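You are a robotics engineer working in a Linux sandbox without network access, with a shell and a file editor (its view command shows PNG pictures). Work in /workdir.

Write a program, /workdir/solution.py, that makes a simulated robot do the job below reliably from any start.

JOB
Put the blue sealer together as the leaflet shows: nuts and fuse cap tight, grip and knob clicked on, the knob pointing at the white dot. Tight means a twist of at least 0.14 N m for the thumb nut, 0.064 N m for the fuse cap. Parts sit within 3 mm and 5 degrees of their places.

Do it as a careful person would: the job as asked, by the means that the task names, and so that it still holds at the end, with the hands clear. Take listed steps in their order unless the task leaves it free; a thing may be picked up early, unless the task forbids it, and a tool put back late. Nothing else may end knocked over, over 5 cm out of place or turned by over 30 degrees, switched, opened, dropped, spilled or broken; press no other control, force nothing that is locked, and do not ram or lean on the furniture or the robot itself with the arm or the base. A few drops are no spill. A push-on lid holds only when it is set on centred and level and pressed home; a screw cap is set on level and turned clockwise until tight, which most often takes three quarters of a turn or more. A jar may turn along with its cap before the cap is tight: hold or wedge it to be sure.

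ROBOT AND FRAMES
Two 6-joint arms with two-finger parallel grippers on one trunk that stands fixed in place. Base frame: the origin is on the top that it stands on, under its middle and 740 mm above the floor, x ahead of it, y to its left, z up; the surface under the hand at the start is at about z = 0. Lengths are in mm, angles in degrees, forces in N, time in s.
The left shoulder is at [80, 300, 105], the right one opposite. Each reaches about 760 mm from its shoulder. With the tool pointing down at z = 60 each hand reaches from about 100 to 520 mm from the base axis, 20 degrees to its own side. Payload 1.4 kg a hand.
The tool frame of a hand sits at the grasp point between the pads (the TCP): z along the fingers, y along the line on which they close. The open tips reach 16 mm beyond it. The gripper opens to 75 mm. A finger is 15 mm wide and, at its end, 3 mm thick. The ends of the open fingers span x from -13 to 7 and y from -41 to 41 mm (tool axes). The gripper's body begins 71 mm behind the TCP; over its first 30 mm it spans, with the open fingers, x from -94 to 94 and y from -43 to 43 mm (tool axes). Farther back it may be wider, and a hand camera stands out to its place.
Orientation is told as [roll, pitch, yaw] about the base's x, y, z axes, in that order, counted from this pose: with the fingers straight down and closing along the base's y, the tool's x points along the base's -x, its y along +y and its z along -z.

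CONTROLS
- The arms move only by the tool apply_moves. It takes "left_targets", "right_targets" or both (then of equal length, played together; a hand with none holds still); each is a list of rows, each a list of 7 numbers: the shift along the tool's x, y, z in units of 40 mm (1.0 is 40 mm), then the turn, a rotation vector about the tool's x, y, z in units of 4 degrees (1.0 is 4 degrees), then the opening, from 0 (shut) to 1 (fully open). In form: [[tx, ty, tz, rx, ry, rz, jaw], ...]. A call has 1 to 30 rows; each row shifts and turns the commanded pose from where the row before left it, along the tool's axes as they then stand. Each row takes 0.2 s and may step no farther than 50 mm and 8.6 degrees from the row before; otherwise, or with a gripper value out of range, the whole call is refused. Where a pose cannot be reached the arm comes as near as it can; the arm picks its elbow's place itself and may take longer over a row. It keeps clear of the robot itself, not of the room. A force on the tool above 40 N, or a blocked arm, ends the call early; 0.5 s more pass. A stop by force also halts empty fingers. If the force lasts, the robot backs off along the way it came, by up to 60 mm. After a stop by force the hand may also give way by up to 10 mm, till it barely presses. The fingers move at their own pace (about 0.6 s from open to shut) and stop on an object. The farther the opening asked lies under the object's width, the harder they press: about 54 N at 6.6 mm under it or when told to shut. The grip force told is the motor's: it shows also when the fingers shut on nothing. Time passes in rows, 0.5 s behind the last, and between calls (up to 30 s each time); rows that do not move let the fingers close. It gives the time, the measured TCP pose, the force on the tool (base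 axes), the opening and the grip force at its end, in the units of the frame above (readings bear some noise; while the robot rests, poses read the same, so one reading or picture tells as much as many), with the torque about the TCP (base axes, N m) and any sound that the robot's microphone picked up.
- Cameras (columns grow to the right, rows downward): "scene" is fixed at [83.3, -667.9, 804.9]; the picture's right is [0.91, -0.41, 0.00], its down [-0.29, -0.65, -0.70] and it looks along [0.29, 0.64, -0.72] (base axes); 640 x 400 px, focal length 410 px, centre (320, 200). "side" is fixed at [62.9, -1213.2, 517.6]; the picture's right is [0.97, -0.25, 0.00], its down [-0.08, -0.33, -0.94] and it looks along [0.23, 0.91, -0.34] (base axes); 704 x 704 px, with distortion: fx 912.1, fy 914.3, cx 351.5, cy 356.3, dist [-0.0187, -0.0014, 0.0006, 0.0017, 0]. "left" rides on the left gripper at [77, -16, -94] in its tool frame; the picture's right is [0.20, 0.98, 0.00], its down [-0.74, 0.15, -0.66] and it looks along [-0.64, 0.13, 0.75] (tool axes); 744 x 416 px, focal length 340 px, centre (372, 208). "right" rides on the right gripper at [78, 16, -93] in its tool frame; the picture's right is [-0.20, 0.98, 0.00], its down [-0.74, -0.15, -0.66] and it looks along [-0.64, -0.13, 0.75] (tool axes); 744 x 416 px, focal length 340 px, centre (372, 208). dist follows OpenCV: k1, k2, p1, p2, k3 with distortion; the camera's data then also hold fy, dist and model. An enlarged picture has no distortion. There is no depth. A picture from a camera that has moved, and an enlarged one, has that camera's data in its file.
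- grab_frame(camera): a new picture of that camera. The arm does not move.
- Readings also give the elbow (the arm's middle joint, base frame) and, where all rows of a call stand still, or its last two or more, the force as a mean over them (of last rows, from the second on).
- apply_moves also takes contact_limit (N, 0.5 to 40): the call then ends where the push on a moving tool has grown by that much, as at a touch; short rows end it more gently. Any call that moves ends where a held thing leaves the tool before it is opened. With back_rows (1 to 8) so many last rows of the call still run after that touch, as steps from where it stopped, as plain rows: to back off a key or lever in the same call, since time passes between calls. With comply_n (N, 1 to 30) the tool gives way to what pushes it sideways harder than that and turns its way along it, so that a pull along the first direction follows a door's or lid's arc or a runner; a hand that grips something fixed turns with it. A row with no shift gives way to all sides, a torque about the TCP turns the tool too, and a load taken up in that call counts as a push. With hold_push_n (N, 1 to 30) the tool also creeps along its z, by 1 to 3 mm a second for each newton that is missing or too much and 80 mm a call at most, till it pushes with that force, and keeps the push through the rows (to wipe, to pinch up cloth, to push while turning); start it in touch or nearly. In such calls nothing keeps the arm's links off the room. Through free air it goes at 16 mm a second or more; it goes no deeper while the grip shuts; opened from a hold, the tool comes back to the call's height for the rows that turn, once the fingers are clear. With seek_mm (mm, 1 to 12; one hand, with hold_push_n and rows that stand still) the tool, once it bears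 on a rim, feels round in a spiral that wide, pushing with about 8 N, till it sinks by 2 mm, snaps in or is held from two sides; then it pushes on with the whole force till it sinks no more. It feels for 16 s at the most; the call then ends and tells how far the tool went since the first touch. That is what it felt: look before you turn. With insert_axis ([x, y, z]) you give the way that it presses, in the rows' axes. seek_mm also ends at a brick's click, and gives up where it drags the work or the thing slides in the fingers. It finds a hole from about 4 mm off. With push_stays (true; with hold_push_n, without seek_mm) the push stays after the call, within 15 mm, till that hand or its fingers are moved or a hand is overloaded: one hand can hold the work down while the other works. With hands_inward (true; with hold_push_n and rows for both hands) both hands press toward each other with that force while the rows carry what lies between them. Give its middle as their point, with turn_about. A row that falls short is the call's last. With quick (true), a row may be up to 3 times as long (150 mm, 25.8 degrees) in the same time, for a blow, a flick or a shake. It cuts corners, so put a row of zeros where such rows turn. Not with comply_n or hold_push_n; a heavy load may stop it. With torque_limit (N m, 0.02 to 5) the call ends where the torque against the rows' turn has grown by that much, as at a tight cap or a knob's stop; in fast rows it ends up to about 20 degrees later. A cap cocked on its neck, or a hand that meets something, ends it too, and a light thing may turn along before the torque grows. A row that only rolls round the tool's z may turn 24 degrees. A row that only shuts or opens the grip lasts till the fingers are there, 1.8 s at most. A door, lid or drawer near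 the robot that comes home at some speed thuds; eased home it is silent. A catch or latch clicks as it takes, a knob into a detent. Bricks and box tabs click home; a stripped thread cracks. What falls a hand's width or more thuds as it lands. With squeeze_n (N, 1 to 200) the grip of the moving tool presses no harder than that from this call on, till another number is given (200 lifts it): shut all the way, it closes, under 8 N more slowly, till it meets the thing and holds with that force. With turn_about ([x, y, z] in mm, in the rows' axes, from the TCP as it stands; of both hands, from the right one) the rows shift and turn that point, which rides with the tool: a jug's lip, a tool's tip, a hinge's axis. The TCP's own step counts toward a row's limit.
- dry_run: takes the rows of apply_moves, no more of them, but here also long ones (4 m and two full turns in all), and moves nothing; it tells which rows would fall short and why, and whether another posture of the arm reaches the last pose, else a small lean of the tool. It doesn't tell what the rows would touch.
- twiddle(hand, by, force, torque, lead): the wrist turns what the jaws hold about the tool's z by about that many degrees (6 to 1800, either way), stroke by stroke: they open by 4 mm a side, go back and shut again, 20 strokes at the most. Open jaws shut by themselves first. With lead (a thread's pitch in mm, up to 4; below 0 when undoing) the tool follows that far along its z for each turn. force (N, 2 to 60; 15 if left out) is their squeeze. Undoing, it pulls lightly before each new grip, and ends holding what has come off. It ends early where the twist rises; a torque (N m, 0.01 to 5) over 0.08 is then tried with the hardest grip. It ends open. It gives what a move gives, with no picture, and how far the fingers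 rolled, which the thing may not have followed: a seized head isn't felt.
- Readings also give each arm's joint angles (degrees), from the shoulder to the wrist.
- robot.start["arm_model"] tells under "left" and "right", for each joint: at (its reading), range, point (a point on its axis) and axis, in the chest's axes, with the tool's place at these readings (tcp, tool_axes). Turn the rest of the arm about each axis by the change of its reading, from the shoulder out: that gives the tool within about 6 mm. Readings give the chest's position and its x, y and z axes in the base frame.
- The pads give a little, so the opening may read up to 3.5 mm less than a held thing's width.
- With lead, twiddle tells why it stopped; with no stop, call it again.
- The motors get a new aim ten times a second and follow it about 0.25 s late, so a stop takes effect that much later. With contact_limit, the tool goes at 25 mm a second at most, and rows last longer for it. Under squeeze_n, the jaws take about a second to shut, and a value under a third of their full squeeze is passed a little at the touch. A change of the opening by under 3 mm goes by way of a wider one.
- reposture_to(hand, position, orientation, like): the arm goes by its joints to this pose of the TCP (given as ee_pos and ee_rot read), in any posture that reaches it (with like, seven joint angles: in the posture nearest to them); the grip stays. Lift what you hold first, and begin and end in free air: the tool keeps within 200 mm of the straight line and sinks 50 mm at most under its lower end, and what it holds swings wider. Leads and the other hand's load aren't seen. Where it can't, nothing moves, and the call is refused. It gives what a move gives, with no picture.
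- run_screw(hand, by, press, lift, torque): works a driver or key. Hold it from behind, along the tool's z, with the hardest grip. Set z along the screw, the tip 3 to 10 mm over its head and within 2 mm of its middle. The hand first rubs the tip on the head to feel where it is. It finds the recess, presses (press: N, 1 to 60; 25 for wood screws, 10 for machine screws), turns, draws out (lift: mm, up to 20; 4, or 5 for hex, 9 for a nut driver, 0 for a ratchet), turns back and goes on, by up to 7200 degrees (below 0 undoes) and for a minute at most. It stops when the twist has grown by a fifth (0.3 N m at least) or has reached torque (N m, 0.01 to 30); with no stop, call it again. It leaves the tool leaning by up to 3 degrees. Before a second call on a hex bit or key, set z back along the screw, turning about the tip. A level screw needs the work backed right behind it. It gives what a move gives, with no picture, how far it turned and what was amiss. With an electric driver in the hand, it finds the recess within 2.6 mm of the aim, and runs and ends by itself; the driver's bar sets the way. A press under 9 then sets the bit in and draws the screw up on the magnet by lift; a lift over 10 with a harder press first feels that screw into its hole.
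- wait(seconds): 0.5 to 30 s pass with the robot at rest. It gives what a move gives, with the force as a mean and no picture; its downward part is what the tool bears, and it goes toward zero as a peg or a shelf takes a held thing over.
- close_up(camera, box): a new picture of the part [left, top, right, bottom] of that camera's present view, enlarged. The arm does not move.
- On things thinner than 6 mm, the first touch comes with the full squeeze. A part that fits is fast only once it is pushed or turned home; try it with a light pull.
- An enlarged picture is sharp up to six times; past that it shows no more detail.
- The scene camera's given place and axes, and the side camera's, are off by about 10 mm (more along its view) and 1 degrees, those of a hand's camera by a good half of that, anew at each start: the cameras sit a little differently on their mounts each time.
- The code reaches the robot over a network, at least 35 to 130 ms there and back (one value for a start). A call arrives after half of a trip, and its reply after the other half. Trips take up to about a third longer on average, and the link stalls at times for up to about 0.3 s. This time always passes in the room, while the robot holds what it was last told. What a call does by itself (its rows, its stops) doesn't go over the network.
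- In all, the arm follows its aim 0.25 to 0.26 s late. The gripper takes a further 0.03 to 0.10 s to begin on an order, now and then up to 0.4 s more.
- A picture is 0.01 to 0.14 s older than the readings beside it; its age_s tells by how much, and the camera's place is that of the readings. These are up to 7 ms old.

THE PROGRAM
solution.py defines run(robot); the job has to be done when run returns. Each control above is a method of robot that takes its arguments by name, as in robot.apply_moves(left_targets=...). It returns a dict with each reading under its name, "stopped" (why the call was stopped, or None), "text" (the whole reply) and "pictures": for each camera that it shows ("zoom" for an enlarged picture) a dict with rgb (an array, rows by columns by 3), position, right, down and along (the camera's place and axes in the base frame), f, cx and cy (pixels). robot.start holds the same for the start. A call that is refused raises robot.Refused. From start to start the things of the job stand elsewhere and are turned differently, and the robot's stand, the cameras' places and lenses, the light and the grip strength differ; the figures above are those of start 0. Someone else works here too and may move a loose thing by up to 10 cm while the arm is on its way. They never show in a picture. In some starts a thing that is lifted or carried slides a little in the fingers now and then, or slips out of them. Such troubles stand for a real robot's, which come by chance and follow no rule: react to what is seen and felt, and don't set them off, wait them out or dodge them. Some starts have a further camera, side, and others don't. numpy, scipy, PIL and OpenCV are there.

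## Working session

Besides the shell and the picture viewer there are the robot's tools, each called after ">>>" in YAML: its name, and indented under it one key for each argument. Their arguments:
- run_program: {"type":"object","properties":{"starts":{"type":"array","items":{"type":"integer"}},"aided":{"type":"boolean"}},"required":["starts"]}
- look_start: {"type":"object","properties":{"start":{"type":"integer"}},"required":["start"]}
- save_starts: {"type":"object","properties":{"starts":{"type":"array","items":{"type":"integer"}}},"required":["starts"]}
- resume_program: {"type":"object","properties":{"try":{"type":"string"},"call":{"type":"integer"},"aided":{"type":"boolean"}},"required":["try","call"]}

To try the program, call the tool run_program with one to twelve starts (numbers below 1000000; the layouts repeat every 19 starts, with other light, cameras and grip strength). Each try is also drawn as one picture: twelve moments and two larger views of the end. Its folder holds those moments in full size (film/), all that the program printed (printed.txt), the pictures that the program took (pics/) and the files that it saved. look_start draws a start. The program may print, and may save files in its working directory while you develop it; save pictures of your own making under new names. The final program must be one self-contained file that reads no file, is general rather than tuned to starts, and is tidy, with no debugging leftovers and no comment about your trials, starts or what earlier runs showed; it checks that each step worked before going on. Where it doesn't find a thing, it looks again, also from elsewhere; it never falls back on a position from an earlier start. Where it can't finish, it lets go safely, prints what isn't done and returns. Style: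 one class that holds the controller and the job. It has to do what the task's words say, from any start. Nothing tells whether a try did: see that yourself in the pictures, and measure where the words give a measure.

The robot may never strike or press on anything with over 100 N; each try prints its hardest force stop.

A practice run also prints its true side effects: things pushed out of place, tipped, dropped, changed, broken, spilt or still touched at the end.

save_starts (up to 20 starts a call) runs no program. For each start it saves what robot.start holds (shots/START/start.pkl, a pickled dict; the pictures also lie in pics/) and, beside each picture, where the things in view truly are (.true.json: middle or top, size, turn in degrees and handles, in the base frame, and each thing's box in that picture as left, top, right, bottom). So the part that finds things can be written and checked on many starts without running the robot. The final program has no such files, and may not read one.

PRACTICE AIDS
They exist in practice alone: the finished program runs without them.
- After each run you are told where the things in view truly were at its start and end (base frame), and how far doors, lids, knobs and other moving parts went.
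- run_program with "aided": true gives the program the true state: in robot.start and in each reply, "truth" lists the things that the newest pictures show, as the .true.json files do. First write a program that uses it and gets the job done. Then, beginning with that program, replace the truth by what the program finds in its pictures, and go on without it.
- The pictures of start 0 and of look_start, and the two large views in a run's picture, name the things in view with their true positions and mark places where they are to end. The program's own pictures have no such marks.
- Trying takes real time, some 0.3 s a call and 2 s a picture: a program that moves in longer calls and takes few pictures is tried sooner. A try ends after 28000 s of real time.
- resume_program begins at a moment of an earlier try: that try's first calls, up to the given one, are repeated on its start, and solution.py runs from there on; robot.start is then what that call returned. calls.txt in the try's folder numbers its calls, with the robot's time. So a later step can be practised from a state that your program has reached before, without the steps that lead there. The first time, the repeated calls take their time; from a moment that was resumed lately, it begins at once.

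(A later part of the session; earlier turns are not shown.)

```bash
cd /workdir; sed -n 226,250p src/d_job.py; cat src/g_handle.py
```

```text
        """Moves through free air to a posture."""
        if hand in self.aimless:
            self.take_aim(hand)
        path = self.route(hand, goal)
        fine = np.vstack([np.linspace(a, b, 6)[1:] for a, b in zip(path, path[1:])])
        poses = tool_at(ROOTS[hand], fine - self.offsets[hand])
        steps = step_between(poses[:-1], poses[1:])
        effort = np.cumsum(np.maximum(length(steps[:, :3]) / ROW_MM, length(steps[:, 3:]) / ROW_DEGREES))
        marks = np.searchsorted(effort, np.linspace(0, effort[-1], int(effort[-1]) + 2)[1:-1])
        stopped = self.play(hand, [*poses[marks + 1], poses[-1]])
        self.sag[hand], self.arrivals[hand] = np.zeros(6), 0
        if stopped:
            raise Setback(f"the {hand} arm was stopped: {stopped}")

    def posture(self, hand, tool):
        """The posture for a pose of the tool, which is leaned outward if it has to be to get there."""
        x, y, _ = place_of(inverse(self.roots[hand]) @ tool)
        radial = shift(*place_of(tool)) @ turn(Z, np.degrees(np.arctan2(y, x)))
        joints = joints_for(self.roots[hand], radial @ turn(Y, -np.arange(0, 40, 0.5)) @ inverse(radial) @ tool)
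        within = self.leeway(hand, joints) > 1.5
        if not within.any():
            raise Setback("a pose is out of reach")
        return joints[within.argmax()]

    def lead(self, hand, postures, **options):

    # -------- handling

    def surroundings(self, kind, pose, margin):
        return apply(pose, grid(*np.transpose([kind.low - margin, kind.high + margin])))

    def open_for(self, hand, posture, openings, enough, without=()):
        """Chooses the widest of some openings that leaves the hand room enough in a posture, else the roomiest."""
        openings = np.minimum(openings, FULL_OPENING)
        self.jaw[hand] = openings[self.clearance(hand, [posture] * len(openings), openings, (), without).clip(None, enough).argmax()]

    def approach(self, hand, part, pose, grasp):
        """Brings the open hand in front of a part."""
        posture = self.posture(hand, pose @ part.kind.grasps[grasp] @ shift(z=-45))
        self.open_for(hand, posture, part.kind.widths[grasp] + np.arange(40, 7, -8), 8)
        self.go(hand, posture)

    def enclose(self, hand, part, pose, grasp):
        """Brings the open fingers round a part."""
        kind, tool = part.kind, pose @ part.kind.grasps[grasp]
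        self.open_for(hand, self.posture(hand, tool), kind.widths[grasp] + np.arange(14, 5, -2), 3, [part])
        tips, back = apply(kind.grasps[grasp], TIP * UP)[0], -kind.grasps[grasp][:3, Z]
        deep = np.clip((np.where(back > 0, kind.high - tips, tips - kind.low) / abs(back).clip(1e-3)).min() + 4, 7, 22)
        self.glide(hand, tool @ shift(z=-deep - 10), pace=8)
        self.arrive(hand, tool @ shift(z=-deep), 1.3)
        self.glide(hand, tool, pace=2.5)

    def feel_table(self, hand):
        """The table's height beside a part that the fingers are round, as their tips feel it, if they can get there."""
        tool, tips = self.tool(hand), grid((-4.7, 3.8), (self.jaw[hand] / 2 + 1) * np.array([-1, 1]), [TIP])
        height = apply(tool, tips)[:, Z].min()
        if height > 13 or self.clearance(hand, self.posture(hand, shift(z=2 - height) @ tool), self.jaw[hand])[0] < 0.3:
            return None
        self.glide(hand, shift(z=-height - 7) @ tool, pace=2.5)
        return apply(self.tool(hand), tips)[:, Z].min()

    def clasp(self, hand, part, pose, grasp):
        """Shuts the fingers on a part and checks that they have it."""
        kind, tool = part.kind, pose @ part.kind.grasps[grasp]
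        if length(place_of(tool) - place_of(self.tool(hand))) > 8:
            self.refused[hand].append(self.posture(hand, tool))
            raise Setback(f"the fingers did not get round the {kind.name}")
        self.grip(hand, 0, squeeze_n=kind.squeeze)
        self.note("gripped", kind.name, self.opening(hand), step_between(tool, self.tool(hand)))
        if not max(kind.widths[grasp] - 4.5, 1) < self.opening(hand) < kind.widths[grasp] + 4:
            self.mistakes.append((kind, apply(pose, kind.middle)[0]))
            if part.pose is not None:
                part.lose(fallen=not kind.long)
            raise Setback(f"the {kind.name} was not caught")
        part.pose, part.grasp, part.in_hand = None, grasp, between_pads(inverse(self.tool(hand)) @ pose, kind.squared[grasp])
        self.load[hand], part.fallen = part, part.fallen and kind.rough[grasp]

    def take(self, hand, part, pose, grasp):
        """Takes hold of a part where it lies."""
        kind, part.pose = part.kind, pose
        self.park(OTHER[hand])
        self.approach(hand, part, pose, grasp)
        view = self.look(hand, self.surroundings(kind, pose, 14))
        pose, score = self.refind(view, part, [7, 18])
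        self.note("before", kind.name, score, step_between(part.pose, pose), view.n, pose)
        if score < (0.12 if kind in (FUSE, ELEMENT) else 0.25) - 0.03 * self.setbacks:
            raise Setback(f"the {kind.name} is not where it was")
        part.pose = pose
        self.enclose(hand, part, pose, grasp)
        bottom = extent(kind.bodies, pose)[0][Z]
        table = self.feel_table(hand) if bottom < 4 else None
        self.note("table", table, bottom)
        if table is not None:
            sight = place_of(view.camera) - part.middle()
            pose = shift(*sight * (min(table, 6) - bottom) / sight[Z]) @ pose
            self.enclose(hand, part, pose, grasp)
        self.clasp(hand, part, pose, grasp)

    def lift(self, hand):
        self.glide(hand, shift(z=16) @ self.tool(hand))
        self.glide(hand, shift(z=26) @ self.tool(hand), pace=10)

    def hand_over(self, hand, passing):
        """Passes a hand's load to the other hand."""
        taker, part = OTHER[hand], self.load[hand]
        self.go(hand, passing.posture)
        self.approach(taker, part, self.tool(hand) @ part.in_hand @ passing.turned, passing.second)
        tool = self.tool(hand)
        points = np.vstack([self.surroundings(part.kind, tool @ part.in_hand, 12), apply(tool, grid((-30, 10), (-30, 30), [-20]))])
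        mine, theirs = ([self.look(who), self.look(who, points)] for who in (hand, taker))
        bodies = hand_bodies(self.opening(hand)) + placed(part.kind.bodies, part.in_hand, True)
        bare = [altered(view, blockers=view.blockers[:2]) for view in theirs]
        seen = search(bare[:1], bodies, tool, grid(*[spaced(12, 1.5)] * 3, [0], [0], [0]), 2.5)[0]
        seen, score = fit(bare, bodies, tool, (6, 6, 6, 1, 1, 1), 8, seen)
        self.note("passing", part.kind.name, score, step_between(tool, seen), [v.n for v in mine + theirs], tool, seen, part.in_hand, self.opening(hand))
        for view in theirs:
            view.camera = tool @ inverse(seen) @ view.camera
        self.sight_load(hand, mine + theirs)
        pose = seen @ part.in_hand @ passing.turned
        self.enclose(taker, part, pose, passing.second)
        self.clasp(taker, part, pose, passing.second)
        self.load[hand] = None
        self.back_off(hand)
        self.park(hand)

    def sight_base(self, hand, points):
        """A whole picture, one enlarged round some points, and the base's pose as they show it."""
        views = [self.look(hand), self.look(hand, points)]
        loads = [(part.kind.bodies, self.tool(holder) @ part.in_hand, 2.0) for holder, part in self.load.items() if part is not None]
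        seen = [altered(view, blockers=view.blockers + loads) for view in self.screened(views, (), BASE)]
        guess, slack = levelled(self.base, BASE_HEIGHT), (12, 12, 5, 0.8, 0.8, 3)
        pose = search(seen[:1], self.sealer, self.base, steps_round(self.base, seen[0], spaced(12, 1), spaced(4, 4), yaw=spaced(3, 1.5)), 1.5)[0]
        pose = fit(seen[:1], self.sealer, guess, slack, 6, pose)[0]
        pose, score = fit(seen, self.sealer, guess, slack, 5, pose)
        self.note("base", score, step_between(guess, pose), views[0].n, pose)
        self.base_lost = score < 0.4
        if self.base_lost:
            raise Setback("the base was not made out")
        return views, pose

    def observe(self, hand, points, watched=True):
        """Pictures of work on the base from the working hand and from the other, brought into line by the base."""
        views, self.base = self.sight_base(hand, points)
        if watched:
            more, base = self.sight_base(OTHER[hand], points)
            for view in more:
                view.camera = self.base @ inverse(base) @ view.camera
            views += more
        for view in views:
            view.blockers = view.blockers + [(self.sealer, self.base, -0.5)]
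        return views

    def watch(self, hand, kind, pose, crossing=()):
        """Sends a hand to where its camera sees a part and the base, from above or `crossing` some directions."""
        top = apply(pose, grid(np.linspace(kind.low[X], kind.high[X], 5), [0], [kind.high[Z]]))
        points, worth = np.vstack([top, top - 15 * UP, apply(self.base, BASE_TOP)]), np.repeat([1, 0.25], [10, len(BASE_TOP)])
        self.jaw[hand] = FULL_OPENING
        self.go(hand, self.vantage(hand, points, (200, 400) if len(crossing) else (170, 260), worth, crossing=crossing)[0])

    def gather(self, kind, pose):
        """Sends both hands to look at a place on the base, and tells the one that looks from above."""
        hand = self.nearest(place_of(pose))
        self.park(OTHER[hand])
        self.watch(hand, kind, pose)
        self.watch(OTHER[hand], kind, pose, [unit(place_of(self.tool(hand) @ self.mount[hand]) - place_of(pose))])
        return hand

    def sight_part(self, views, kind, guess, start, slack, axes, loyalty=0.0):
        """Fits a part to pairs of whole and enlarged pictures, near a guess and near another start. The second fit
        wins only if it is better by `loyalty` for each millimetre that it lies from the first."""
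        fits = [fit(views if kind.long else views[1::2], kind.bodies, guess, slack, 4, pose, axes) for pose in (guess, start)]
        near, far = (np.mean([agreement(view, kind.bodies, pose, 1.2) for view in views[1::2]]) for pose, _ in fits)
        jump = length(apply(fits[0][0], kind.balls[:, :3]) - apply(fits[1][0], kind.balls[:, :3])).max()
        pose, score = fits[int(far > near + 0.01 + loyalty * min(jump, 6))]
        return pointed(views[1], pose) if kind is KNOB and pose[Z, Z] > 0.9 else pose, score

    def sight_moved(self, views, kind, guess, trials, slack):
        """Fits a part that may have been moved from a guess by some trial motions, which are tried in turns."""
        pose, views = guess, [coarsened(view, guess) for view in views]
        for motions in trials:
            pose = search(views[1::2], kind.bodies, pose, step_between(pose, motions @ pose), 1.8)[0]
        return self.sight_part(views, kind, guess, pose, slack, guess)

    def sight_load(self, hand, views):
        """Brings up to date how a part sits in the hand: across the hand's own line of sight, then along it.
        Tells how well the pictures show it."""
        part, tool = self.load[hand], self.tool(hand)
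        kind, pinch = part.kind, tool @ PINCH
        pose = guess = tool @ between_pads(part.in_hand, kind.squared[part.grasp])
        views = [coarsened(view, guess) for view in views]
        sight = unit((apply(part.in_hand, kind.middle)[0] * (kind is PIN or not kind.long) - place_of(self.mount[hand])) * (1, 0, 1))
        for some, deep, across in ((views[1:2], spaced(10, 5), spaced(9, 0.75)), (views[1::2], spaced(12, 0.75), spaced(1.5, 0.75))):
            steps = grid(deep, spaced(0.7, 0.7), across, [0], spaced(15, 1.5), [0])
            steps[:, :3] = steps[:, :3] @ np.array([sight, (0, 1, 0), np.cross(sight, (0, 1, 0))])
            pivot = pinch if kind.long else shift(*apply(pose, kind.middle)[0] - place_of(tool)) @ tool
            pose = search(some, kind.bodies, pose, step_between(pose, pivot @ nudge(steps) @ inverse(pivot) @ pose), 1.5)[0]
        slack, axes = ((3, 1.2, 2, 0.05, 4, 1.5), guess) if kind.long else ((3, 1, 2, 0.3, 3, 0.3), tool)
        pose, score = self.sight_part(views, kind, guess, pose, slack, axes, 0.012 * (kind is PIN or not kind.long))
        self.note("load", kind.name, score, step_between(pinch, pose @ inverse(guess) @ pinch), [v.n for v in views], pose, self.base, [agreement(v, kind.bodies, pose, 1.2) for v in views[1::2]])
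        if score > 0.4:
            part.in_hand = inverse(tool) @ pose
        return score

    def tool_for(self, hand, goal, lift):
        """The tool's pose that holds its load `lift` short of a goal on the base."""
        part = self.load[hand]
        return self.base @ shift(*lift * part.kind.way) @ goal @ inverse(part.in_hand)

    def misses(self, kind, pose, goal):
        """How far a part's ends are from their places at most: along the way that it comes, and across it."""
        gaps = apply(inverse(self.base) @ pose, kind.ends) - apply(goal, kind.ends)
        askew = 0.6 * abs(yaw_of(inverse(self.base @ goal) @ pose)) if kind is KNOB else 0
        return (gaps @ kind.way).max(), max(length(np.cross(gaps, kind.way)).max(), askew)

    def at_place(self, kind, middle, goal):
        """Whether a part with its middle there is in its place, or partly so."""
        gap = apply(inverse(self.base), middle)[0] - apply(goal, kind.middle)[0]
        return gap @ kind.way < kind.entry + 2 and length(np.cross(gap, kind.way)) < 7

    def held_misses(self, hand, goal):
        part = self.load[hand]
        return self.misses(part.kind, self.tool(hand) @ part.in_hand, goal)

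    def measure(self, hand, goal):
        """Looks at the base and at the load, unless that is deep in its place, and tells how it misses its goal."""
        part = self.load[hand]
        kind, sunk = part.kind, part.kind.entry - self.held_misses(hand, goal)[0]
        points = np.vstack([self.surroundings(kind, pose, 8) for pose in (self.base @ goal, self.tool(hand) @ part.in_hand)])
        if kind in (FUSE, PIN, GRIP) and sunk > 6 - 2 * (kind is GRIP):
            self.observe(hand, points, False)
        elif self.sight_load(hand, self.observe(hand, points)) < 0.4 - 0.04 * self.setbacks and sunk < 1:
            part.fallen = True
            raise Setback(f"the {kind.name} does not sit in the fingers as it should")
        self.note("misses", *self.held_misses(hand, goal), step_between(self.base @ goal, self.tool(hand) @ part.in_hand))
        return self.held_misses(hand, goal)

    def inspect(self, hand, part, goal, watched=True):
        """Looks where a part is that should be at its goal, and tells how far short of it."""
        kind, place = part.kind, self.base @ goal
        self.grip(hand, FULL_OPENING)
        views = self.observe(hand, self.surroundings(kind, place, 14), watched)
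        place, loose = self.base @ goal, watched and kind not in (FUSE, PIN)
        lift, x, y, yaw = grid(np.arange(-2, kind.entry + 2), spaced(4 * loose * (not kind.long), 1), spaced(4 * loose, 1),
                               spaced(600 / kind.high[X] * kind.long * loose, 70 / kind.high[X])).T
        trials = [self.base @ shift(*np.outer(lift, kind.way).T) @ goal @ shift(x, y) @ turn(Z, yaw) @ inverse(place),
                  place @ shift(spaced(12 * kind.long * loose, 0.7)) @ inverse(place)]
        slack = (3, 3, 4, 2 - 1.5 * kind.long, 2, 4) if loose else (*0.3 + 4 * abs(kind.way @ goal[:3, :3]), 0.3, 0.3, 0.3)
        part.pose, score = self.sight_moved(views, kind, place, trials, slack)
        self.note("inspect", kind.name, score, step_between(place, part.pose), [v.n for v in views], part.pose, self.base, [agreement(coarsened(v, place), kind.bodies, part.pose, 1.2) for v in views[1::2]])
        if score < 0.35:
            part.lose()
            return np.inf
        return self.misses(kind, part.pose, goal)[0]

    def back_off(self, hand):
        """Opens the fingers a little and draws them back."""
        self.grip(hand, self.opening(hand) + 9)
        self.glide(hand, self.tool(hand) @ shift(z=-14), pace=3)
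        self.glide(hand, self.tool(hand) @ shift(z=-28), pace=10)

    def let_go(self, hand):
        part, self.load[hand] = self.load[hand], None
        part.pose, part.in_hand = self.tool(hand) @ part.in_hand, None
        self.back_off(hand)

    def set_down(self, hand, pose):
        """Stands the load on the table."""
        part = self.load[hand]
        tool = pose @ inverse(part.in_hand)
        self.go(hand, self.posture(hand, shift(z=28) @ tool))
        self.glide(hand, shift(z=-3) @ tool)
        self.let_go(hand)
        part.pose, part.fallen = pose, part.fallen or pose[Z, :3] @ part.kind.rests[0][Z, :3] < 0.9

    def put_away(self, hand):
        """Sets the load down wherever that is easy, upright if it can be."""
        part = self.load[hand]
        self.park(OTHER[hand])
        hanging = DOWN @ part.in_hand
        for rest in part.kind.rests + [shift(z=max(-extent(part.kind.bodies, hanging)[0][Z], TIP + 2)) @ hanging]:
            poses = self.resting_places(part, rest)[:, None] @ part.kind.turns
            far = length(place_of(poses) - place_of(self.tool(hand))) / 300
            costs = self.rate(hand, poses @ inverse(part.in_hand), far, self.opening(hand) + 9, np.outer([1.5, 28], UP), part)
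            if np.isfinite(costs).any():
                return self.set_down(hand, poses[np.unravel_index(costs.argmin(), costs.shape)])
        raise Setback(f"there is no place for the {part.kind.name}")

    def rub(self, part, spots, moves):
        """Brings the shut fingertips down to the handiest of some spots on or beside a part, and through moves from there."""
        yaw, tilt, lean = grid(np.arange(0, 360, 30), spaced(50, 10), spaced(45, 15)).T
        tools = shift(*spots.T)[:, None] @ turn(Z, yaw) @ turn(Y, tilt) @ turn(X, lean) @ DOWN @ shift(z=-TIP)
        on_top = moves[0][Z] < -5
        lifts = np.array([0 * UP, moves[-1] * (1, 1, 0) * on_top, 22 * UP]) + 3 * UP
        costs = {hand: self.rate(hand, tools, np.arange(len(spots))[:, None] / 2, 0, lifts, part if on_top else None) for hand in SIDES}
        hand = min(SIDES, key=lambda hand: costs[hand].min())
        if not np.isfinite(costs[hand]).any():
            raise Setback(f"the {part.kind.name} can't be reached")
        tool = tools[np.unravel_index(costs[hand].argmin(), costs[hand].shape)]
        self.park(OTHER[hand])
        self.jaw[hand] = FULL_OPENING / 2
        self.go(hand, self.posture(hand, shift(z=25) @ tool @ shift(z=-20)))
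        before, on_base, points = part.pose, inverse(self.base) @ part.pose, self.surroundings(part.kind, part.pose, 14)
        if part.middle()[Z] > BASE_HEIGHT:
            self.observe(hand, points, False)
            part.pose = self.base @ on_base
        else:
            part.pose = self.refind(self.look(hand, points), part, [7, 18])[0]
        tool = part.pose @ inverse(before) @ tool
        self.note("rub", part.kind.name, hand, costs[hand].min(), -tool[2, 2], step_between(before, part.pose))
        self.jaw[hand] = 0
        self.glide(hand, shift(z=22) @ tool, pace=8)
        self.arrive(hand, shift(z=15) @ tool, 1.3)
        self.glide(hand, *shift(*np.transpose(moves)) @ tool, pace=2.5)
        self.note("rubbed", step_between(tool, self.tool(hand)), np.array(self.reply[hand + "_wrist_force"]))
        self.glide(hand, self.tool(hand) if on_top else tool)
        self.glide(hand, shift(z=30) @ self.tool(hand), pace=6)

    def drag(self, part):
        """Slides a part that is hard to take toward where there is more room and the reach is shorter."""
        kind, (far, angle) = part.kind, grid([55, 95], np.arange(16) * np.pi / 8).T
        moves = np.c_[far * np.cos(angle), far * np.sin(angle), 0 * far]
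        points = apply(part.pose, kind.balls[:, :3]) + np.multiply.outer([0.2, 0.45, 0.7, 1], moves)[:, :, None]
        room = self.gaps(points, 0, [part], floor=False).min(2).clip(None, 50).sum(0)
        reach = np.min([abs(length(part.middle() + moves - place_of(root)) - 300).clip(130) for root in self.roots.values()], 0)
        move = moves[(room - reach / 2 - far / 8 + self.random.random(len(far)) * 8 * self.setbacks).argmax()]
        spots = apply(part.pose, kind.middle + np.outer([0, -0.3, 0.3, -0.6, 0.6][:1 + 4 * kind.long], (kind.high - kind.middle) * (1, 0, 0)))
        self.note("drag", kind.name, part.middle(), move)
        self.rub(part, spots + (extent(kind.bodies[:1], part.pose)[1][Z] - part.middle()[Z]) * UP, np.array([0 * move, move]) - 10 * UP)
        part.pose = shift(*move) @ part.pose
        part.lose(fallen=not kind.long)

    def fetch(self, kind, goal, part=None):
        """Gets a part into a hand in a grasp that suits its goal. Tells the hand and how the part is to be turned there."""
        for attempt in range(7):
            parts = self.locate(kind) if part is None or part.pose is None else [part]
            parts = [part for part in parts if part.middle()[Z] > BASE_HEIGHT / 2] or parts
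            plan = self.plan(parts, goal)
            part = parts[0] if plan is None else plan.part
            there = self.at_place(kind, part.middle(), goal)
            if not there:
                if not self.examine(part, self.nearest(part.middle()) if plan is None else plan.hand):
                    continue
                plan = self.plan([part], goal)
            draggable = kind.long and extent(kind.bodies, part.pose)[0][Z] < 4 and attempt < 3
            if plan is None or draggable and plan.risk > (5, 3.5, np.inf)[self.setbacks % 3]:
                self.drag(part)
                continue
            self.note("plan", kind.name, plan.hand, plan.cost, plan.final, plan.passing is not None, -(plan.start @ kind.grasps[plan.grasp])[2, 2], kind.rough[plan.grasp], plan.risk)
            hand, end = plan.hand, inverse(self.base) @ plan.end
            self.take(hand, part, plan.start, plan.grasp)
            if not (there and plan.final):
                self.lift(hand)
            if plan.passing is not None:
                self.hand_over(hand, plan.passing)
                hand = OTHER[hand]
            if plan.final:
                return hand, end
            if plan.passing is None:
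                self.set_down(hand, plan.end)
            else:
                self.put_away(hand)
        raise Setback(f"the {kind.name} could not be taken in a way that suits its place")
```

```bash
cd /workdir; cat src/h_fit.py
```

```text
    # -------- fitting

    def hover(self, hand, goal, lift):
        part = self.load[hand]
        self.arrive(hand, self.tool_for(hand, goal, lift), 0.8, apply(part.in_hand, part.kind.balls[:, :3]))

    def line_up(self, hand, goal, lift):
        """Brings the load in line with its goal, `lift` short of it, and tells how far short it is then seen."""
        for attempt in range(4):
            self.hover(hand, goal, lift)
            short, aside = self.measure(hand, goal)
            if aside < 1 + 0.3 * attempt:
                break
        return short

    def wiggle(self, hand, tool, middle, way, arm=np.inf):
        """Feels round in a spiral about a pose of the tool, across a way and, with an `arm`, turning about `middle`."""
        count = np.arange(1, 29)
        size = np.interp(count, [0, 22, 28], [1, 4.5, 0])
        first = unit(np.cross(way, (1, 0, 0)))
        across = np.outer(size * np.cos(0.8 * count), first) + np.outer(size * np.sin(0.8 * count), np.cross(way, first))
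        tools = shift(*(middle + across).T) @ turn(Z, np.degrees(size * np.sin(0.5 * count) / arm)) @ shift(*-middle) @ tool
        self.steer(hand, [self.posture(hand, pose) for pose in (*tools, tool)])

    def peck(self, hand, goal, short):
        """Taps round about the mouth where the load is held up. Gives the goal, shifted to where it went in."""
        way = self.load[hand].kind.way
        for count in range(1, 13):
            angle = 2.4 * count + self.setbacks
            near = shift(*1.15 * np.sqrt(count) * (np.array([np.cos(angle), 0, 0]) + np.sin(angle) * np.cross(way, (1, 0, 0)))) @ goal
            self.glide(hand, self.tool_for(hand, near, short + 4))
            self.hover(hand, near, short + 4)
            self.glide(hand, self.tool_for(hand, near, short - 5), pace=2)
            if self.held_misses(hand, goal)[0] < short - 2.5:
                return near
        return goal

    def advance(self, hand, goal, short):
        """Moves the load in, a little at a time, and feels round where it is held up. Tells whether it got in."""
        part, snags, snagged = self.load[hand], 0, False
        kind, way = part.kind, self.base[:3, :3] @ part.kind.way
        while snags < 3:
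            at_mouth = short > kind.entry - 2.5
            depth = max(min(short, kind.entry) - (5.5 if snagged or at_mouth else 10), kind.drop - 1.5)
            if snagged and at_mouth and (snags > 1 or kind in (PIN, CAP)):
                goal = self.peck(hand, goal, short)
            else:
                self.glide(hand, self.tool_for(hand, goal, depth), pace=2)
                if snagged:
                    self.wiggle(hand, self.tool_for(hand, goal, depth), place_of(self.base @ goal), way, 100 if kind.long and way[Z] > 0.5 else np.inf)
            before, (short, aside) = short, self.measure(hand, goal)
            if part.clicked or short < min(kind.entry - 1.6, kind.drop + kind.play + 0.8) and aside < 3:
                if kind in (COVER, LEVER) and aside > 1.1:
                    self.line_up(hand, goal, 2)
                self.glide(hand, self.tool_for(hand, goal, kind.drop - (5 if kind is PIN else 1.5)), pace=2.5)
                return True
            snagged = short > min(before, kind.entry) - 2 or short > depth + 4
            snags += snagged
        return False

    def insert(self, hand, goal):
        """Brings the load into its place, as far as it is to be held."""
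        part = self.load[hand]
        kind = part.kind
        if not self.at_place(kind, apply(self.tool(hand) @ part.in_hand, kind.middle)[0], goal):
            self.go(hand, self.posture(hand, shift(z=16) @ self.tool_for(hand, goal, kind.entry + 5)))
        self.watch(OTHER[hand], kind, self.base @ shift(*(kind.entry + 3) * kind.way) @ goal, self.tool(hand)[:3, (X, Z)].T)
        short, aside = self.measure(hand, goal)
        for _ in range(2):
            posture = self.posture(hand, self.tool_for(hand, goal, kind.drop))
            if self.clearance(hand, posture, self.opening(hand), (), [part], PARKED)[0] < -4 - self.setbacks:
                raise Setback(f"the {kind.name} has shifted too far in the fingers")
            if short > kind.entry - 1.6 or aside > 3:
                if short < kind.entry + 2:
                    self.glide(hand, shift(*(kind.entry + 4 - short) * self.base[:3, :3] @ kind.way) @ self.tool(hand))
                short = self.line_up(hand, goal, kind.entry + 4)
            if self.advance(hand, goal, short):
                return
            short, aside = self.held_misses(hand, goal)[0], np.inf
        raise Setback(f"the {kind.name} does not go in")

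    def press(self, hand, goal):
        """Presses the load down on its place till it clicks, or with about 30 N."""
        part, tool = self.load[hand], self.tool_for(hand, goal, 0)
        for depth in range(5, 80, 5):
            if part.clicked or self.reply[hand + "_wrist_force"][Z] > 30 or (tool - self.tool(hand))[Z, 3] > 8:
                break
            if self.lead(hand, [self.posture(hand, shift(z=-depth) @ tool)] * 2):
                break
            self.note("press", depth, np.array(self.reply[hand + "_wrist_force"]), step_between(tool, self.tool(hand)), self.reply.get("heard"))
        self.steer(hand, [self.posture(hand, self.tool(hand))] * 2)

    def strokes(self, axis, width):
        """The hand, and the tool's poses about an upright axis, for the longest and straightest stroke clockwise."""
        yaws, found = np.arange(360, -360, -7.5), []
        for hand in SIDES:
            x, y, _ = place_of(axis) - place_of(self.roots[hand])
            radial = shift(*place_of(axis)) @ turn(Z, np.degrees(np.arctan2(y, x)))
            for rise, outward, tilt in grid([0, 1.5], [0, 5, 10, 15], [0, -10, 10, -20, 20, -30, 30]):
                tools = radial @ shift(z=rise) @ turn(Y, -outward) @ turn(Z, yaws) @ turn(Y, tilt) @ DOWN @ shift(z=4 - TIP)
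                free = np.isfinite(self.toil(hand, tools, 8 * UP))
                if free.any():
                    free[free] = self.clearance(hand, joints_for(self.roots[hand], tools[free]), width + 10, (), self.parts, PARKED) > 1.8 - self.setbacks / 2
                    run = max(np.split(np.arange(len(yaws)), np.flatnonzero(np.diff(free)) + 1), key=lambda run: free[run].sum())
                    found.append((free[run].sum() / (1 + rise / 5 + (outward / 7) ** 2 + (tilt / 20) ** 2), hand, tools[run]))
        worth, hand, tools = max(found, key=lambda option: option[0], default=(0, None, None))
        if not worth or len(tools) < 6:
            raise Setback("there is no room to turn the hand")
        return hand, tools

    def screw(self, part, goal):
        """Screws a part down, stroke by stroke with a light grip, then tightens it with the hardest."""
        kind = part.kind
        head = shift(z=kind.high[Z] - 3.5)
        hand, tools = self.strokes(self.base @ goal @ head, kind.width)
        tools = inverse(self.base) @ tools
        self.note("strokes", hand, len(tools), np.degrees(np.arccos(-tools[[0, -1], 2, 2].clip(-1, 1))))
        self.park(OTHER[hand])
        at, self.jaw[hand] = len(tools) // 2, kind.width + 11
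        self.go(hand, self.posture(hand, self.base @ shift(z=kind.drop + 32) @ tools[at]))
        lift = min(self.inspect(hand, part, goal, False), kind.drop + 1)
        self.jaw[hand] = kind.width + 11
        self.glide(hand, self.base @ shift(z=lift + 22) @ tools[at], pace=10)
        self.arrive(hand, self.base @ shift(z=lift + 10) @ tools[at], 1.3)
        self.glide(hand, self.base @ shift(z=lift) @ tools[at])
        for _ in range(int(3200 / 7.5 / (len(tools) - 1)) + 3):
            postures = np.array([self.posture(hand, tool) for tool in self.base @ shift(z=lift) @ tools])
            self.steer(hand, [*postures[at:0:-3], postures[0]], quick=True)
            self.sag[hand] += (postures[0] - self.joints(hand)) / 2
            self.grip(hand, 0, squeeze_n=10)
            if abs(self.opening(hand) - kind.width) > 3:
                raise Setback(f"the fingers lost the {kind.name}")
            stopped = self.lead(hand, [*postures[3:-1:3], postures[-1]], torque_limit=0.1 if kind.twist > 0.1 else 0.06, quick=True)
            at = abs(postures[:, 5] - self.joints(hand)[5]).argmin()
            self.note("stroke", at, self.reply[hand + "_torque"][Z], self.opening(hand), apply(inverse(self.base @ goal) @ self.tool(hand), [(0, 0, TIP)])[0], stopped and stopped[20:60], self.reply.get("heard"))
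            lift, stiff = max(0.0, lift - at * 7.5 / 360 * 0.8), "torque" in str(stopped) or self.reply[hand + "_torque"][Z] > 0.12
            self.grip(hand, kind.width + 11)
            if stiff:
                self.steer(hand, [*postures[at:0:-3], postures[0]], quick=True)
                tight = self.tighten(hand, postures, kind.twist)
                at = abs(postures[:, 5] - self.joints(hand)[5]).argmin()
                if tight:
                    self.back_off(hand)
                    return hand
                self.grip(hand, kind.width + 11)
        raise Setback(f"the {kind.name} does not get tight")

    def tighten(self, hand, postures, twist):
        """Turns on in small steps till the readings, which include the wrist's friction, show well over a twist."""
        self.grip(hand, 0, squeeze_n=200)
        twists, wanted = [0.0], 0.07 + 1.6 * twist
        for share in np.arange(0.3, min(len(postures) - 1, 64 * twist), 2 * twist):
            posture = postures[int(share)] + share % 1 * (postures[int(share) + 1] - postures[int(share)])
            self.steer(hand, [posture] * 2)
            twists.append(self.reply[hand + "_torque"][Z])
            if np.mean(twists[-2:]) > wanted or twists[-1] > 1.3 * wanted:
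                self.note("tight", np.round(twists, 2).tolist(), self.reply.get("heard"))
                return True
        self.note("not tight", np.round(twists, 2).tolist())
        return False

    # -------- the steps

    def find_peg(self, goal):
        """The palm grip's place on the pressure arm, which has some play on its hinge."""
        hand = self.gather(GRIP, self.base @ goal @ shift(z=-16))
        views = self.observe(hand, self.surroundings(GRIP, self.base @ goal @ shift(z=-10), 25))
        for view in views:
            view.blockers = view.blockers[:-1]
        arm = self.base @ goal @ inverse(PEG)
        hinge = arm @ shift(132, 0, 11)
        yaw, pitch = grid(spaced(3.5, 0.15), spaced(1.2, 0.15)).T
        pose, score = self.sight_moved(views, LEVER, arm, [hinge @ turn(Z, yaw) @ turn(Y, pitch) @ inverse(hinge)], (1, 3, 2, 0.3, 0.6, 1.2))
        self.note("inspect", LEVER.name, score, step_between(arm, pose), [v.n for v in views], pose, self.base, [likeness(v, LEVER.bodies, pose) for v in views[1::2]])
        if score < 0.3:
            raise Setback("the peg was not made out")
        return shift(*place_of(inverse(self.base) @ pose @ PEG))

    def sits(self, part, goal):
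        """Whether a part was last seen sitting as it should before any screwing."""
        if part is None or part.pose is None:
            return False
        kind, play = part.kind, part.kind.play + min(0.25 * self.setbacks, 1)
        short, aside = self.misses(kind, part.pose, goal)
        return (part.clicked or part.pushes >= kind.pushes) and short < play + (kind.drop if kind.twist else 0) and aside < play

    def rub_in(self, part, goal):
        """Works a clamp strip that lies on its dowels down onto them, since the fingers can't grasp it there."""
        spot = (40 * np.sign((part.pose[:3, X] @ UP) or 1), 0, part.kind.high[Z])
        spots = apply(part.pose, [spot])
        size, angle = np.linspace(0, 4, 16), np.arange(16) * 1.2
        move = (apply(self.base @ goal, [spot]) - spots) * (1, 1, 0)
        self.rub(part, spots, np.vstack([0 * move, move + np.c_[size * np.cos(angle), size * np.sin(angle), 0 * size], move]) - 7 * UP)

    def push_home(self, part, goal):
        """Pushes a part that is nearly in its place with the shut fingertips: the pin on its head, others from above."""
        kind = part.kind
        if kind is PIN:
            head, way = apply(self.base @ goal, [(kind.low[X], 0, -3)]), self.base[:3, :3] @ kind.way
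            gap = max(self.misses(kind, part.pose, goal)[0], 0) + 12
            self.rub(part, head + gap * way, np.outer([0, -gap - 6], way))
        else:
            self.rub(part, apply(part.pose, [kind.high * UP]), np.outer([-10, -25 - 5 * part.pushes], UP))
        part.pushes += 1

    def set_in(self, kind, goal, part):
        """Fetches a part, brings it into its place and lets it go. Tells the part and the hand."""
        hand, end = self.fetch(kind, goal, part)
        part = self.load[hand]
        self.insert(hand, end)
        if kind.clicks:
            self.press(hand, end)
        if kind is GRIP and part.clicked:
            end = shift(y=-goal[Y, 3]) @ end
            if self.held_misses(hand, end)[1] > 1.5:
                self.line_up(hand, end, 1)
        self.let_go(hand)
        return part, hand

    def install(self, kind, goal):
        """Does one step of the leaflet and checks it. An earlier attempt may have left the part at its place."""
        place = self.find_peg(goal) if kind is GRIP else goal
        part = next((part for part in self.parts if part.kind is kind and part.middle() is not None
                     and length(part.middle() - apply(self.base @ place, kind.middle)[0]) < kind.entry + 25), None)
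        if part is not None:
            self.inspect(self.gather(kind, self.base @ place), part, place)
        if not self.sits(part, goal):
            hand, begun = None, self.setbacks % 3 and part is not None and part.pose is not None
            if begun and kind is STRIP:
                self.rub_in(part, goal)
            elif not (begun and kind.pushes and not part.clicked and self.at_place(kind, part.middle(), place)):
                part, hand = self.set_in(kind, place, part)
            if kind.pushes and not part.clicked:
                self.push_home(part, place)
                hand = None
            self.inspect(hand or self.gather(kind, self.base @ goal), part, goal)
            if not self.sits(part, goal):
                raise Setback(f"the {kind.name} does not sit right")
        if kind is GRIP:
            self.push_home(Part(PIN, self.base @ HINGE), HINGE)
        if kind.twist and self.inspect(self.screw(part, goal), part, goal, False) > 2.5 + self.setbacks / 2:
            raise Setback(f"the {kind.name} is not down on its seat")
        self.parts.remove(part)
        self.sealer = self.sealer + placed(kind.bodies, goal)

    def draw_clear(self, hand, goal):
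        """Draws a hand back from whatever it is at."""
        part = self.load[hand]
        if part is not None and part.clicked:
            self.let_go(hand)
        elif part is not None and self.at_place(part.kind, apply(self.tool(hand) @ part.in_hand, part.kind.middle)[0], goal):
            self.glide(hand, shift(*self.base[:3, :3] @ part.kind.way * (part.kind.entry + 6)) @ self.tool(hand))
        if self.clearance(hand, self.joints(hand), self.opening(hand), self.load_balls(hand))[0] < 8:
            if self.load[hand] is None:
                self.back_off(hand)
            self.glide(hand, shift(z=20) @ self.tool(hand))

    def recover(self, goal):
        """Brings both hands into free air, and empty, after a setback."""
        for hand in sorted(SIDES, key=lambda hand: self.load[hand] is not None):
            with suppress(Setback):
                self.draw_clear(hand, goal)
            if self.load[hand] is not None:
                self.put_away(hand)
        if self.base_lost:
            self.relocate_base()

    def persist(self, action, goal, tries):
        """Tries an action again and again till it works, and tells whether it did."""
        for self.setbacks in range(tries):
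            try:
                if self.setbacks:
                    self.recover(goal)
                action()
                return True
            except (Setback, ValueError) as setback:
                print(f"Setback: {setback}")
                self.note("setback", repr(setback))
        return False

    def clear_away(self, goal):
        self.recover(goal)
        for hand in SIDES:
            self.jaw[hand] = FULL_OPENING
            self.park(hand)

    def assemble(self):
        """Does the whole job, or as much of it as can be done in the leaflet's order."""
        done, goal = 0, SAME
        if self.persist(self.calibrate, goal, 3) and self.persist(self.survey, goal, 3):
            for kind, goal in STEPS:
                if not self.persist(lambda: self.install(kind, goal), goal, 12):
                    break
                done += 1
        self.persist(lambda: self.clear_away(goal), goal, 4)
        left = ", ".join(kind.name for kind, _ in STEPS[done:])
        print(f"Not done: {left}." if left else "The sealer is put together.")


def run(robot):
    SealerAssembly(robot).assemble()
```

```bash
cd /workdir; cat src/e_find.py; cat dev/x11.py dev/drops.py dev/mk.sh
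```

```text
    # -------- finding things

    def screened(self, views, without=(), model=None):
        """The views, with all known things but some counted as blocking the sight."""
        things = [(bodies[bodies is BOARD:2], pose, 2.0) for bodies, pose in self.things(without) if bodies[0] is not (model or [None])[0]]
        return [altered(view, blockers=view.blockers + things) for view in views]

    def find_leaflet(self, views):
        found = []
        for y in (-100, 0, 100):
            foot = shift(self.base[0, 3] + 110, self.base[1, 3] + y)
            x, y, yaw = grid(spaced(96, 12), spaced(60, 12), spaced(9, 3)).T
            steps = step_between(foot @ LEANING, shift(x, y) @ foot @ turn(Z, yaw) @ LEANING)
            found.append(search(views, LEAFLET[:1], foot @ LEANING, steps, 6))
        pose, score = fit(views, LEAFLET[:1], max(found, key=lambda result: result[1])[0], (9, 9, 3, 0.2, 0.2, 3), 14)
        return pose if score > 0.45 else None

    def find_wall(self, views):
        """How far to the left the table ends at the wall, or None."""
        first = self.base[1, 3] + 200
        flats = flattened(views, ((60, 660), (first, first + 400)), 0, 2)
        lines = -sum(edge_field(logs, TINTS["any"], 1) * share for logs, share in flats).real.mean(1)
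        return first + 2 * np.argmax(lines > 0.9 * lines.max()) if lines.max() > 0.25 else None

    def spot(self, views, bodies, rest, period, area):
        """The poses and scores of what looks like a model that rests on the table, the best first."""
        radius = length(corners_of(bodies)[:, :2]).max()
        guesses = [guess for guess, _ in scan(views, bodies, rest, area, period, 6 if radius > 90 else 30)]
        if period == 360 and radius > 90:
            guesses += [guess @ turn(Z, 180) for guess in guesses]
        yaws = spaced(300 / radius * (radius > 30), 150 / radius)
        x, y, yaw = grid(spaced(7.5, 1.5), spaced(7.5, 1.5), yaws).T
        steps = step_between(rest, shift(x, y) @ turn(Z, yaw) @ rest)

        def mean(sightings):
            scores = sorted(score for score, _, _ in sightings)[-2:]
            return np.mean(scores) * (0.8 + 0.1 * len(scores)) if scores else 0

        def sighting(view, guess):
            guess = pointed(view, guess) if bodies is KNOB.bodies and guess[Z, Z] > 0.9 else guess
            pose = fit([view], bodies, guess, (3, 3, 0.3, 0.3, 0.3, 4), 3, axes=SAME)[0]
            return likeness(view, bodies, pose), pose, view

        found = [[(*search([view], bodies, guess, steps, 1.1)[::-1], view) for view in best_views(views, bodies, guess, 3)] for guess in guesses]
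        found = [[sighting(view, guess) for _, guess, view in sightings] for sightings in sorted(found, key=mean)[-12:] if sightings]
        return [(max(sightings, key=lambda seen: seen[0])[1], mean(sightings)) for sightings in sorted(found, key=mean)[::-1]]

    @property
    def board(self):
        return next((pose for bodies, pose in self.fixtures if bodies is BOARD), None)

    def work_area(self):
        return np.array([(15, self.limits[1, 0] - 20), (self.base[1, 3] - 480, self.limits[1, 1])])

    def doubts(self, kind, pose):
        """How often a close look has shown no such part at this place."""
        return sum(other is kind and length(apply(pose, kind.middle)[0] - place) < 15 for other, place in self.mistakes)

    def familiar(self, kind, pose):
        """How much a place looked like a part even before anything was moved, though none was found there."""
        if any(other is kind and length(apply(pose, kind.middle)[0] - place) < 25 + kind.high[X] for other, place in self.first_places):
            return 0
        views = best_views(self.survey_views, kind.bodies, pose, 2)
        return max([0.25] + [self.refind(view, Part(kind, pose), [7])[1] for view in views]) - 0.25

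    def vacant(self, kind, pose):
        """Whether a part could lie there: no known thing is in the way and no like part is fitted there."""
        fitted = [apply(self.base @ goal, kind.middle)[0] for other, goal in STEPS[:-len(self.parts)] if other is kind]
        room = self.gaps(apply(pose, kind.balls[[0, -1] if kind is ELEMENT else slice(None), :3]), 0, floor=False).min()
        return room > (-2 if self.first_places else 2) and all(length(apply(pose, kind.middle)[0] - place) > 22 for place in fitted)

    def find_parts(self, views, kinds, area, least, moved=False):
        """Looks through pictures for the parts whose places are not known, and which may be known to have `moved`."""
        for kind in kinds:
            missing = [part for part in self.parts if part.kind is kind and part.pose is None and part.in_hand is None]
            if not missing:
                continue
            seen, fallen = self.screened(views), any(part.fallen for part in missing)
            levels = [(0, area)]
            if self.board is not None and (fallen or kind in (PIN, ELEMENT, FUSE)):
                levels.append((14 if kind is ELEMENT else 8, np.transpose(extent(BOARD, self.board))[:2]))
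            if fallen:
                levels += [(level, np.transpose(extent(BASE, self.base))[:2] + [-margin, margin])
                           for level, margin in [(BASE_HEIGHT, 15), (BASE_HEIGHT + 14, 15)] + [(BASE_HEIGHT / 2, 70)] * kind.long]
            found = [result for rest in kind.rests[:None if fallen else 1] for level, where in levels
                     for result in self.spot(seen, kind.bodies, shift(z=level) @ rest, kind.period if abs(rest[Z, Z]) > 0.9 else 360, where)]
            found = [(pose, score - 0.15 * min(self.doubts(kind, pose), 2) - np.interp(self.base[Y, 3] - pose[Y, 3], [415, 455], [0, 0.2]))
                     for pose, score in found if self.vacant(kind, pose)]
            found = [(pose, score - (self.familiar(kind, pose) if moved else 0)) for pose, score in found if score > least]
            for pose, score in sorted(found, key=lambda result: -result[1]):
                self.note(kind.name, place_of(pose), score, pose[Z, :3])
                if missing and score > least and self.vacant(kind, pose):
                    missing.pop().pose = pose

    def look_round(self, hand, cells, unseen):
        """Takes a picture of those cells of the table that have been seen least."""
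        self.park(OTHER[hand])
        self.go(hand, self.vantage(hand, cells, (260, 400), unseen + 1e-6)[0])
        return self.look(hand)

    def coverage(self, views, cells):
        """For each cell of the table, how much is left to be seen of it (1: all)."""
        unseen = 1.0 * (self.gaps(cells + 25 * UP, 0, self.parts, floor=False) > 0)
        for view in self.screened(views, self.parts):
            sight = place_of(view.camera) - cells
            seen = np.min([in_sight(view, cells + corner) for corner in grid([-15, 15], [-15, 15], [12])], 0)
            unseen *= 1 - 0.8 * seen * ((unit(sight)[:, 2] - 0.4) / 0.4).clip(0, 1) * (400 / length(sight)).clip(0, 1) ** 2
        return unseen

    def sweep(self, views, area, count):
        """Adds pictures of a part of the table, about `count` with each hand."""
        cells = grid(*(np.arange(low + 20, high - 10, 25) for low, high in area), [0])
        cells[(self.gaps(cells + 25 * UP, 0, self.parts, floor=False) < 0) & (length(cells - place_of(self.base)) < 185), Z] = BASE_HEIGHT
        for hand in sorted(SIDES, key=lambda hand: abs(self.joints(hand) - PARKED).max() < 8):
            mine = cells[:, 1] * SIDES[hand] > -60
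            for _ in range(round(2 * count * mine.mean())):
                views.append(self.look_round(hand, cells[mine], self.coverage(views, cells[mine]) ** 2))

    def survey(self):
        """Finds the leaflet, the wall, the board and the parts."""
        views, self.fixtures = self.survey_views, []
        self.limits[:, 1] = -600, max(self.limits[1, 1], self.base[1, 3] + 300)
        for _ in range(4):
            leaflet, wall = self.find_leaflet(self.screened(views)), self.find_wall(self.screened(views))
            if leaflet is not None and wall is not None:
                break
            self.sweep(views, self.work_area() + [(0, 0), (300, 150)], 1)
        else:
            raise Setback("the leaflet or the wall was not found")
        self.fixtures.append((LEAFLET, leaflet))
        self.limits[1, :2] = leaflet[0, 3] + 200, wall
        self.sweep(views, self.work_area(), 4)
        for least in (0.6, 0.5, 0.4):
            boards = [] if self.board is not None else self.spot(self.screened(views), BOARD, SAME, 360, self.work_area())
            if boards and boards[0][1] > 0.45:
                self.fixtures.append((BOARD, boards[0][0]))
            self.find_parts(views, (LEVER, BAR, ELEMENT, GRIP, NUT, COVER, STRIP, KNOB, CAP, PIN), self.work_area(), least)
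            self.recalibrate(views)
            if self.board is not None:
                next(part for part in self.parts if part.kind is FUSE).pose = self.board @ shift(-60, -30, 8)
            if all(part.pose is not None for part in self.parts):
                break
            self.sweep(views, self.work_area(), 2)
        self.limits[0, Z] = 0
        self.first_places = [(part.kind, part.middle()) for part in self.parts if part.pose is not None]

    def refind(self, view, part, reaches):
        """The pose of a part that lies near where it was, and how well the picture shows it. While that is poor,
        the search goes on with the next of its `reaches`."""
        kind, best = part.kind, (part.pose, -np.inf)
        view, = self.screened([view], [part])
        pixel = fineness(view, part.pose)
        for reach in reaches:
            pose = part.pose
            for size in (reach / 6, reach / 18):
                shifts, turns = grid(spaced(6.1 * size, size), spaced(6.1 * size, size), [0]), np.outer(spaced(4.1 * size * kind.long, size), UP)
                pose = jostled([view], kind, pose, 0.6 * size * pixel, shifts, turns)[0]
            pose = pointed(view, pose) if kind is KNOB and pose[Z, Z] > 0.9 else pose
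            pose = fit([view], kind.bodies, pose, (3, 3, 0.3, 0.4, 0.4, 4), max(4, 1.2 * pixel), axes=SAME)[0]
            score = likeness(view, kind.bodies, pose)
            best = (pose, score) if score > best[1] + 0.15 else best
            if best[1] > 0.65:
                break
        return best

    def examine(self, part, hand):
        """Has a close look at a part from above, to make sure of it and of how it lies."""
        kind = part.kind
        points = apply(part.pose, grid(*np.linspace(kind.low - 6, kind.high + 6, 3).T))
        framed = points + (25 if part.fallen else 12) * unit(points - points.mean(0))
        self.park(OTHER[hand])
        self.jaw[hand] = FULL_OPENING
        self.go(hand, self.vantage(hand, points, (190, 270))[0])
        views = [self.look(hand, framed)]
        if part.fallen:
            self.go(hand, self.vantage(hand, points, (190, 300), crossing=[unit(place_of(views[0].camera) - part.middle())])[0])
            views.append(self.look(hand, framed))
            self.note("guess", kind.name, part.pose, [v.n for v in views], self.base)
            found = [identify(self.screened(views, [part]), kind, part.pose)]
        else:
            found = [self.refind(views[0], part, [12, 24])]
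            if kind is LEVER:
                part.pose = part.pose @ turn(Z, 180)
                found.append(self.refind(views[0], part, [12, 24]))
        part.pose, score = max(found, key=lambda result: result[1])
        self.note("examined", kind.name, [result[1] for result in found], [v.n for v in views], part.pose, part.middle(), part.pose[Z, :3])
        if score < 0.35 - 0.05 * self.doubts(kind, part.pose) and (kind is not FUSE or part.fallen or self.setbacks > 1):
            self.mistakes.append((kind, part.middle()))
            part.lose(fallen=False)
        return part.pose is not None

    def locate(self, kind):
        """The loose parts of a kind. One that is missing is looked for where it was lost and, if need be, everywhere."""
        parts, views = [part for part in self.parts if part.kind is kind], []
        for reach, least in ((130, 0.5), (160, 0.4), (250, 0.4), (900, 0.45), (900, 0.4), (900, 0.3)):
            lost = [part for part in parts if part.pose is None and part.lost_at is not None]
            if any(part.pose is not None for part in parts) and (reach > 250 or not lost):
                break
            area = self.work_area()
            if lost:
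                area = (lost[0].lost_at[:2, None] + [-reach, reach]).clip(area[:, :1], area[:, 1:])
            self.jaw = dict.fromkeys(SIDES, FULL_OPENING)
            self.sweep(views, area, 1 + reach // 250)
            self.find_parts(views, [kind], area, least, any(reach <= 250 or part.grasp is not None for part in lost))
            for part in lost:
                part.fallen |= part.pose is None
        if all(part.pose is None for part in parts):
            raise Setback(f"the {kind.name} was not found")
        return [part for part in parts if part.pose is not None]
def experiment(s):
    install = s.install
    def f(kind, goal):
        t = s.reply['time']
        install(kind, goal); s.note('done', kind.name, True); s.times.append(f"{kind.name.split()[-1]}{s.reply['time'] - t:.0f}")
    s.install, s.times = f, []
    look = s.look
    def g(*a, **k):
        if s.reply['time'] > 2600: raise Enough
        return look(*a, **k)
    s.look = g
    try: s.assemble()
    except Enough: print('ENOUGH')
    print(*s.times)
def dropping(s, plan):
    """plan: {step index: 't' or 'b'}; the load is let fall on the way once"""
    insert = s.insert; rng = np.random.default_rng(s.number + 100)
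    def f(hand, goal):
        where = plan.pop(s.step, None)
        if where:
            part = s.load[hand]; there = s.tool_for(hand, goal, 0)
            for _ in range(300):
                if where == 'b': t = shift(*rng.normal(size=2) * 14, part.kind.entry + rng.uniform(8, 30)) @ there
                else:
                    t = s.tool(hand).copy(); t[:3, 3] += np.r_[(place_of(there) - place_of(t))[:2] * rng.uniform(0, .7) + rng.normal(size=2) * 25, rng.uniform(15, 60)]
                    if s.gaps(place_of(t)[None] * [1, 1, 0], 0, s.parts, False)[0] < 10: continue
                t = t @ nudge([0, 0, 0, *rng.normal(size=3) * (5 if where == 'b' else 16)]); j = joints_for(s.roots[hand], t)
                if s.leeway(hand, j) > 6 and s.clearance(hand, j, s.opening(hand) + 10, s.load_balls(hand))[0] > 5: break
            s.go(hand, j); w = s.opening(hand); s.grip(hand, w + 12); s.note('dropped', part.kind.name, where, place_of(s.tool(hand))); s.grip(hand, 0)
        return insert(hand, goal)
    s.insert = f
class Enough(Exception): pass
def steps(s, which, tries=4, most=280):
    look = s.look
    def f(*a, **k):
        if s.reply['time'] > s.until: raise Enough
        return look(*a, **k)
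    s.look = f
    for s.step in which:
        kind, goal = STEPS[s.step]; t = time.process_time(); s.until = s.reply['time'] + most
        try: ok = s.persist(lambda: s.install(kind, goal), goal, tries)
        except Enough: ok = None
        except Exception: traceback.print_exc(); ok = None
        print('==', kind.name, ok, round(s.reply['time']), round(time.process_time() - t), flush=True)
        s.until = 1e9; s.note('done', kind.name, ok)
        if not ok: s.setbacks = 0; s.persist(lambda: s.recover(goal), goal, 1)
cd /workdir/dev; cat harness.py "$@" > /tmp/x.py; python build.py /tmp/x.py; python -m py_compile /workdir/solution.py
```

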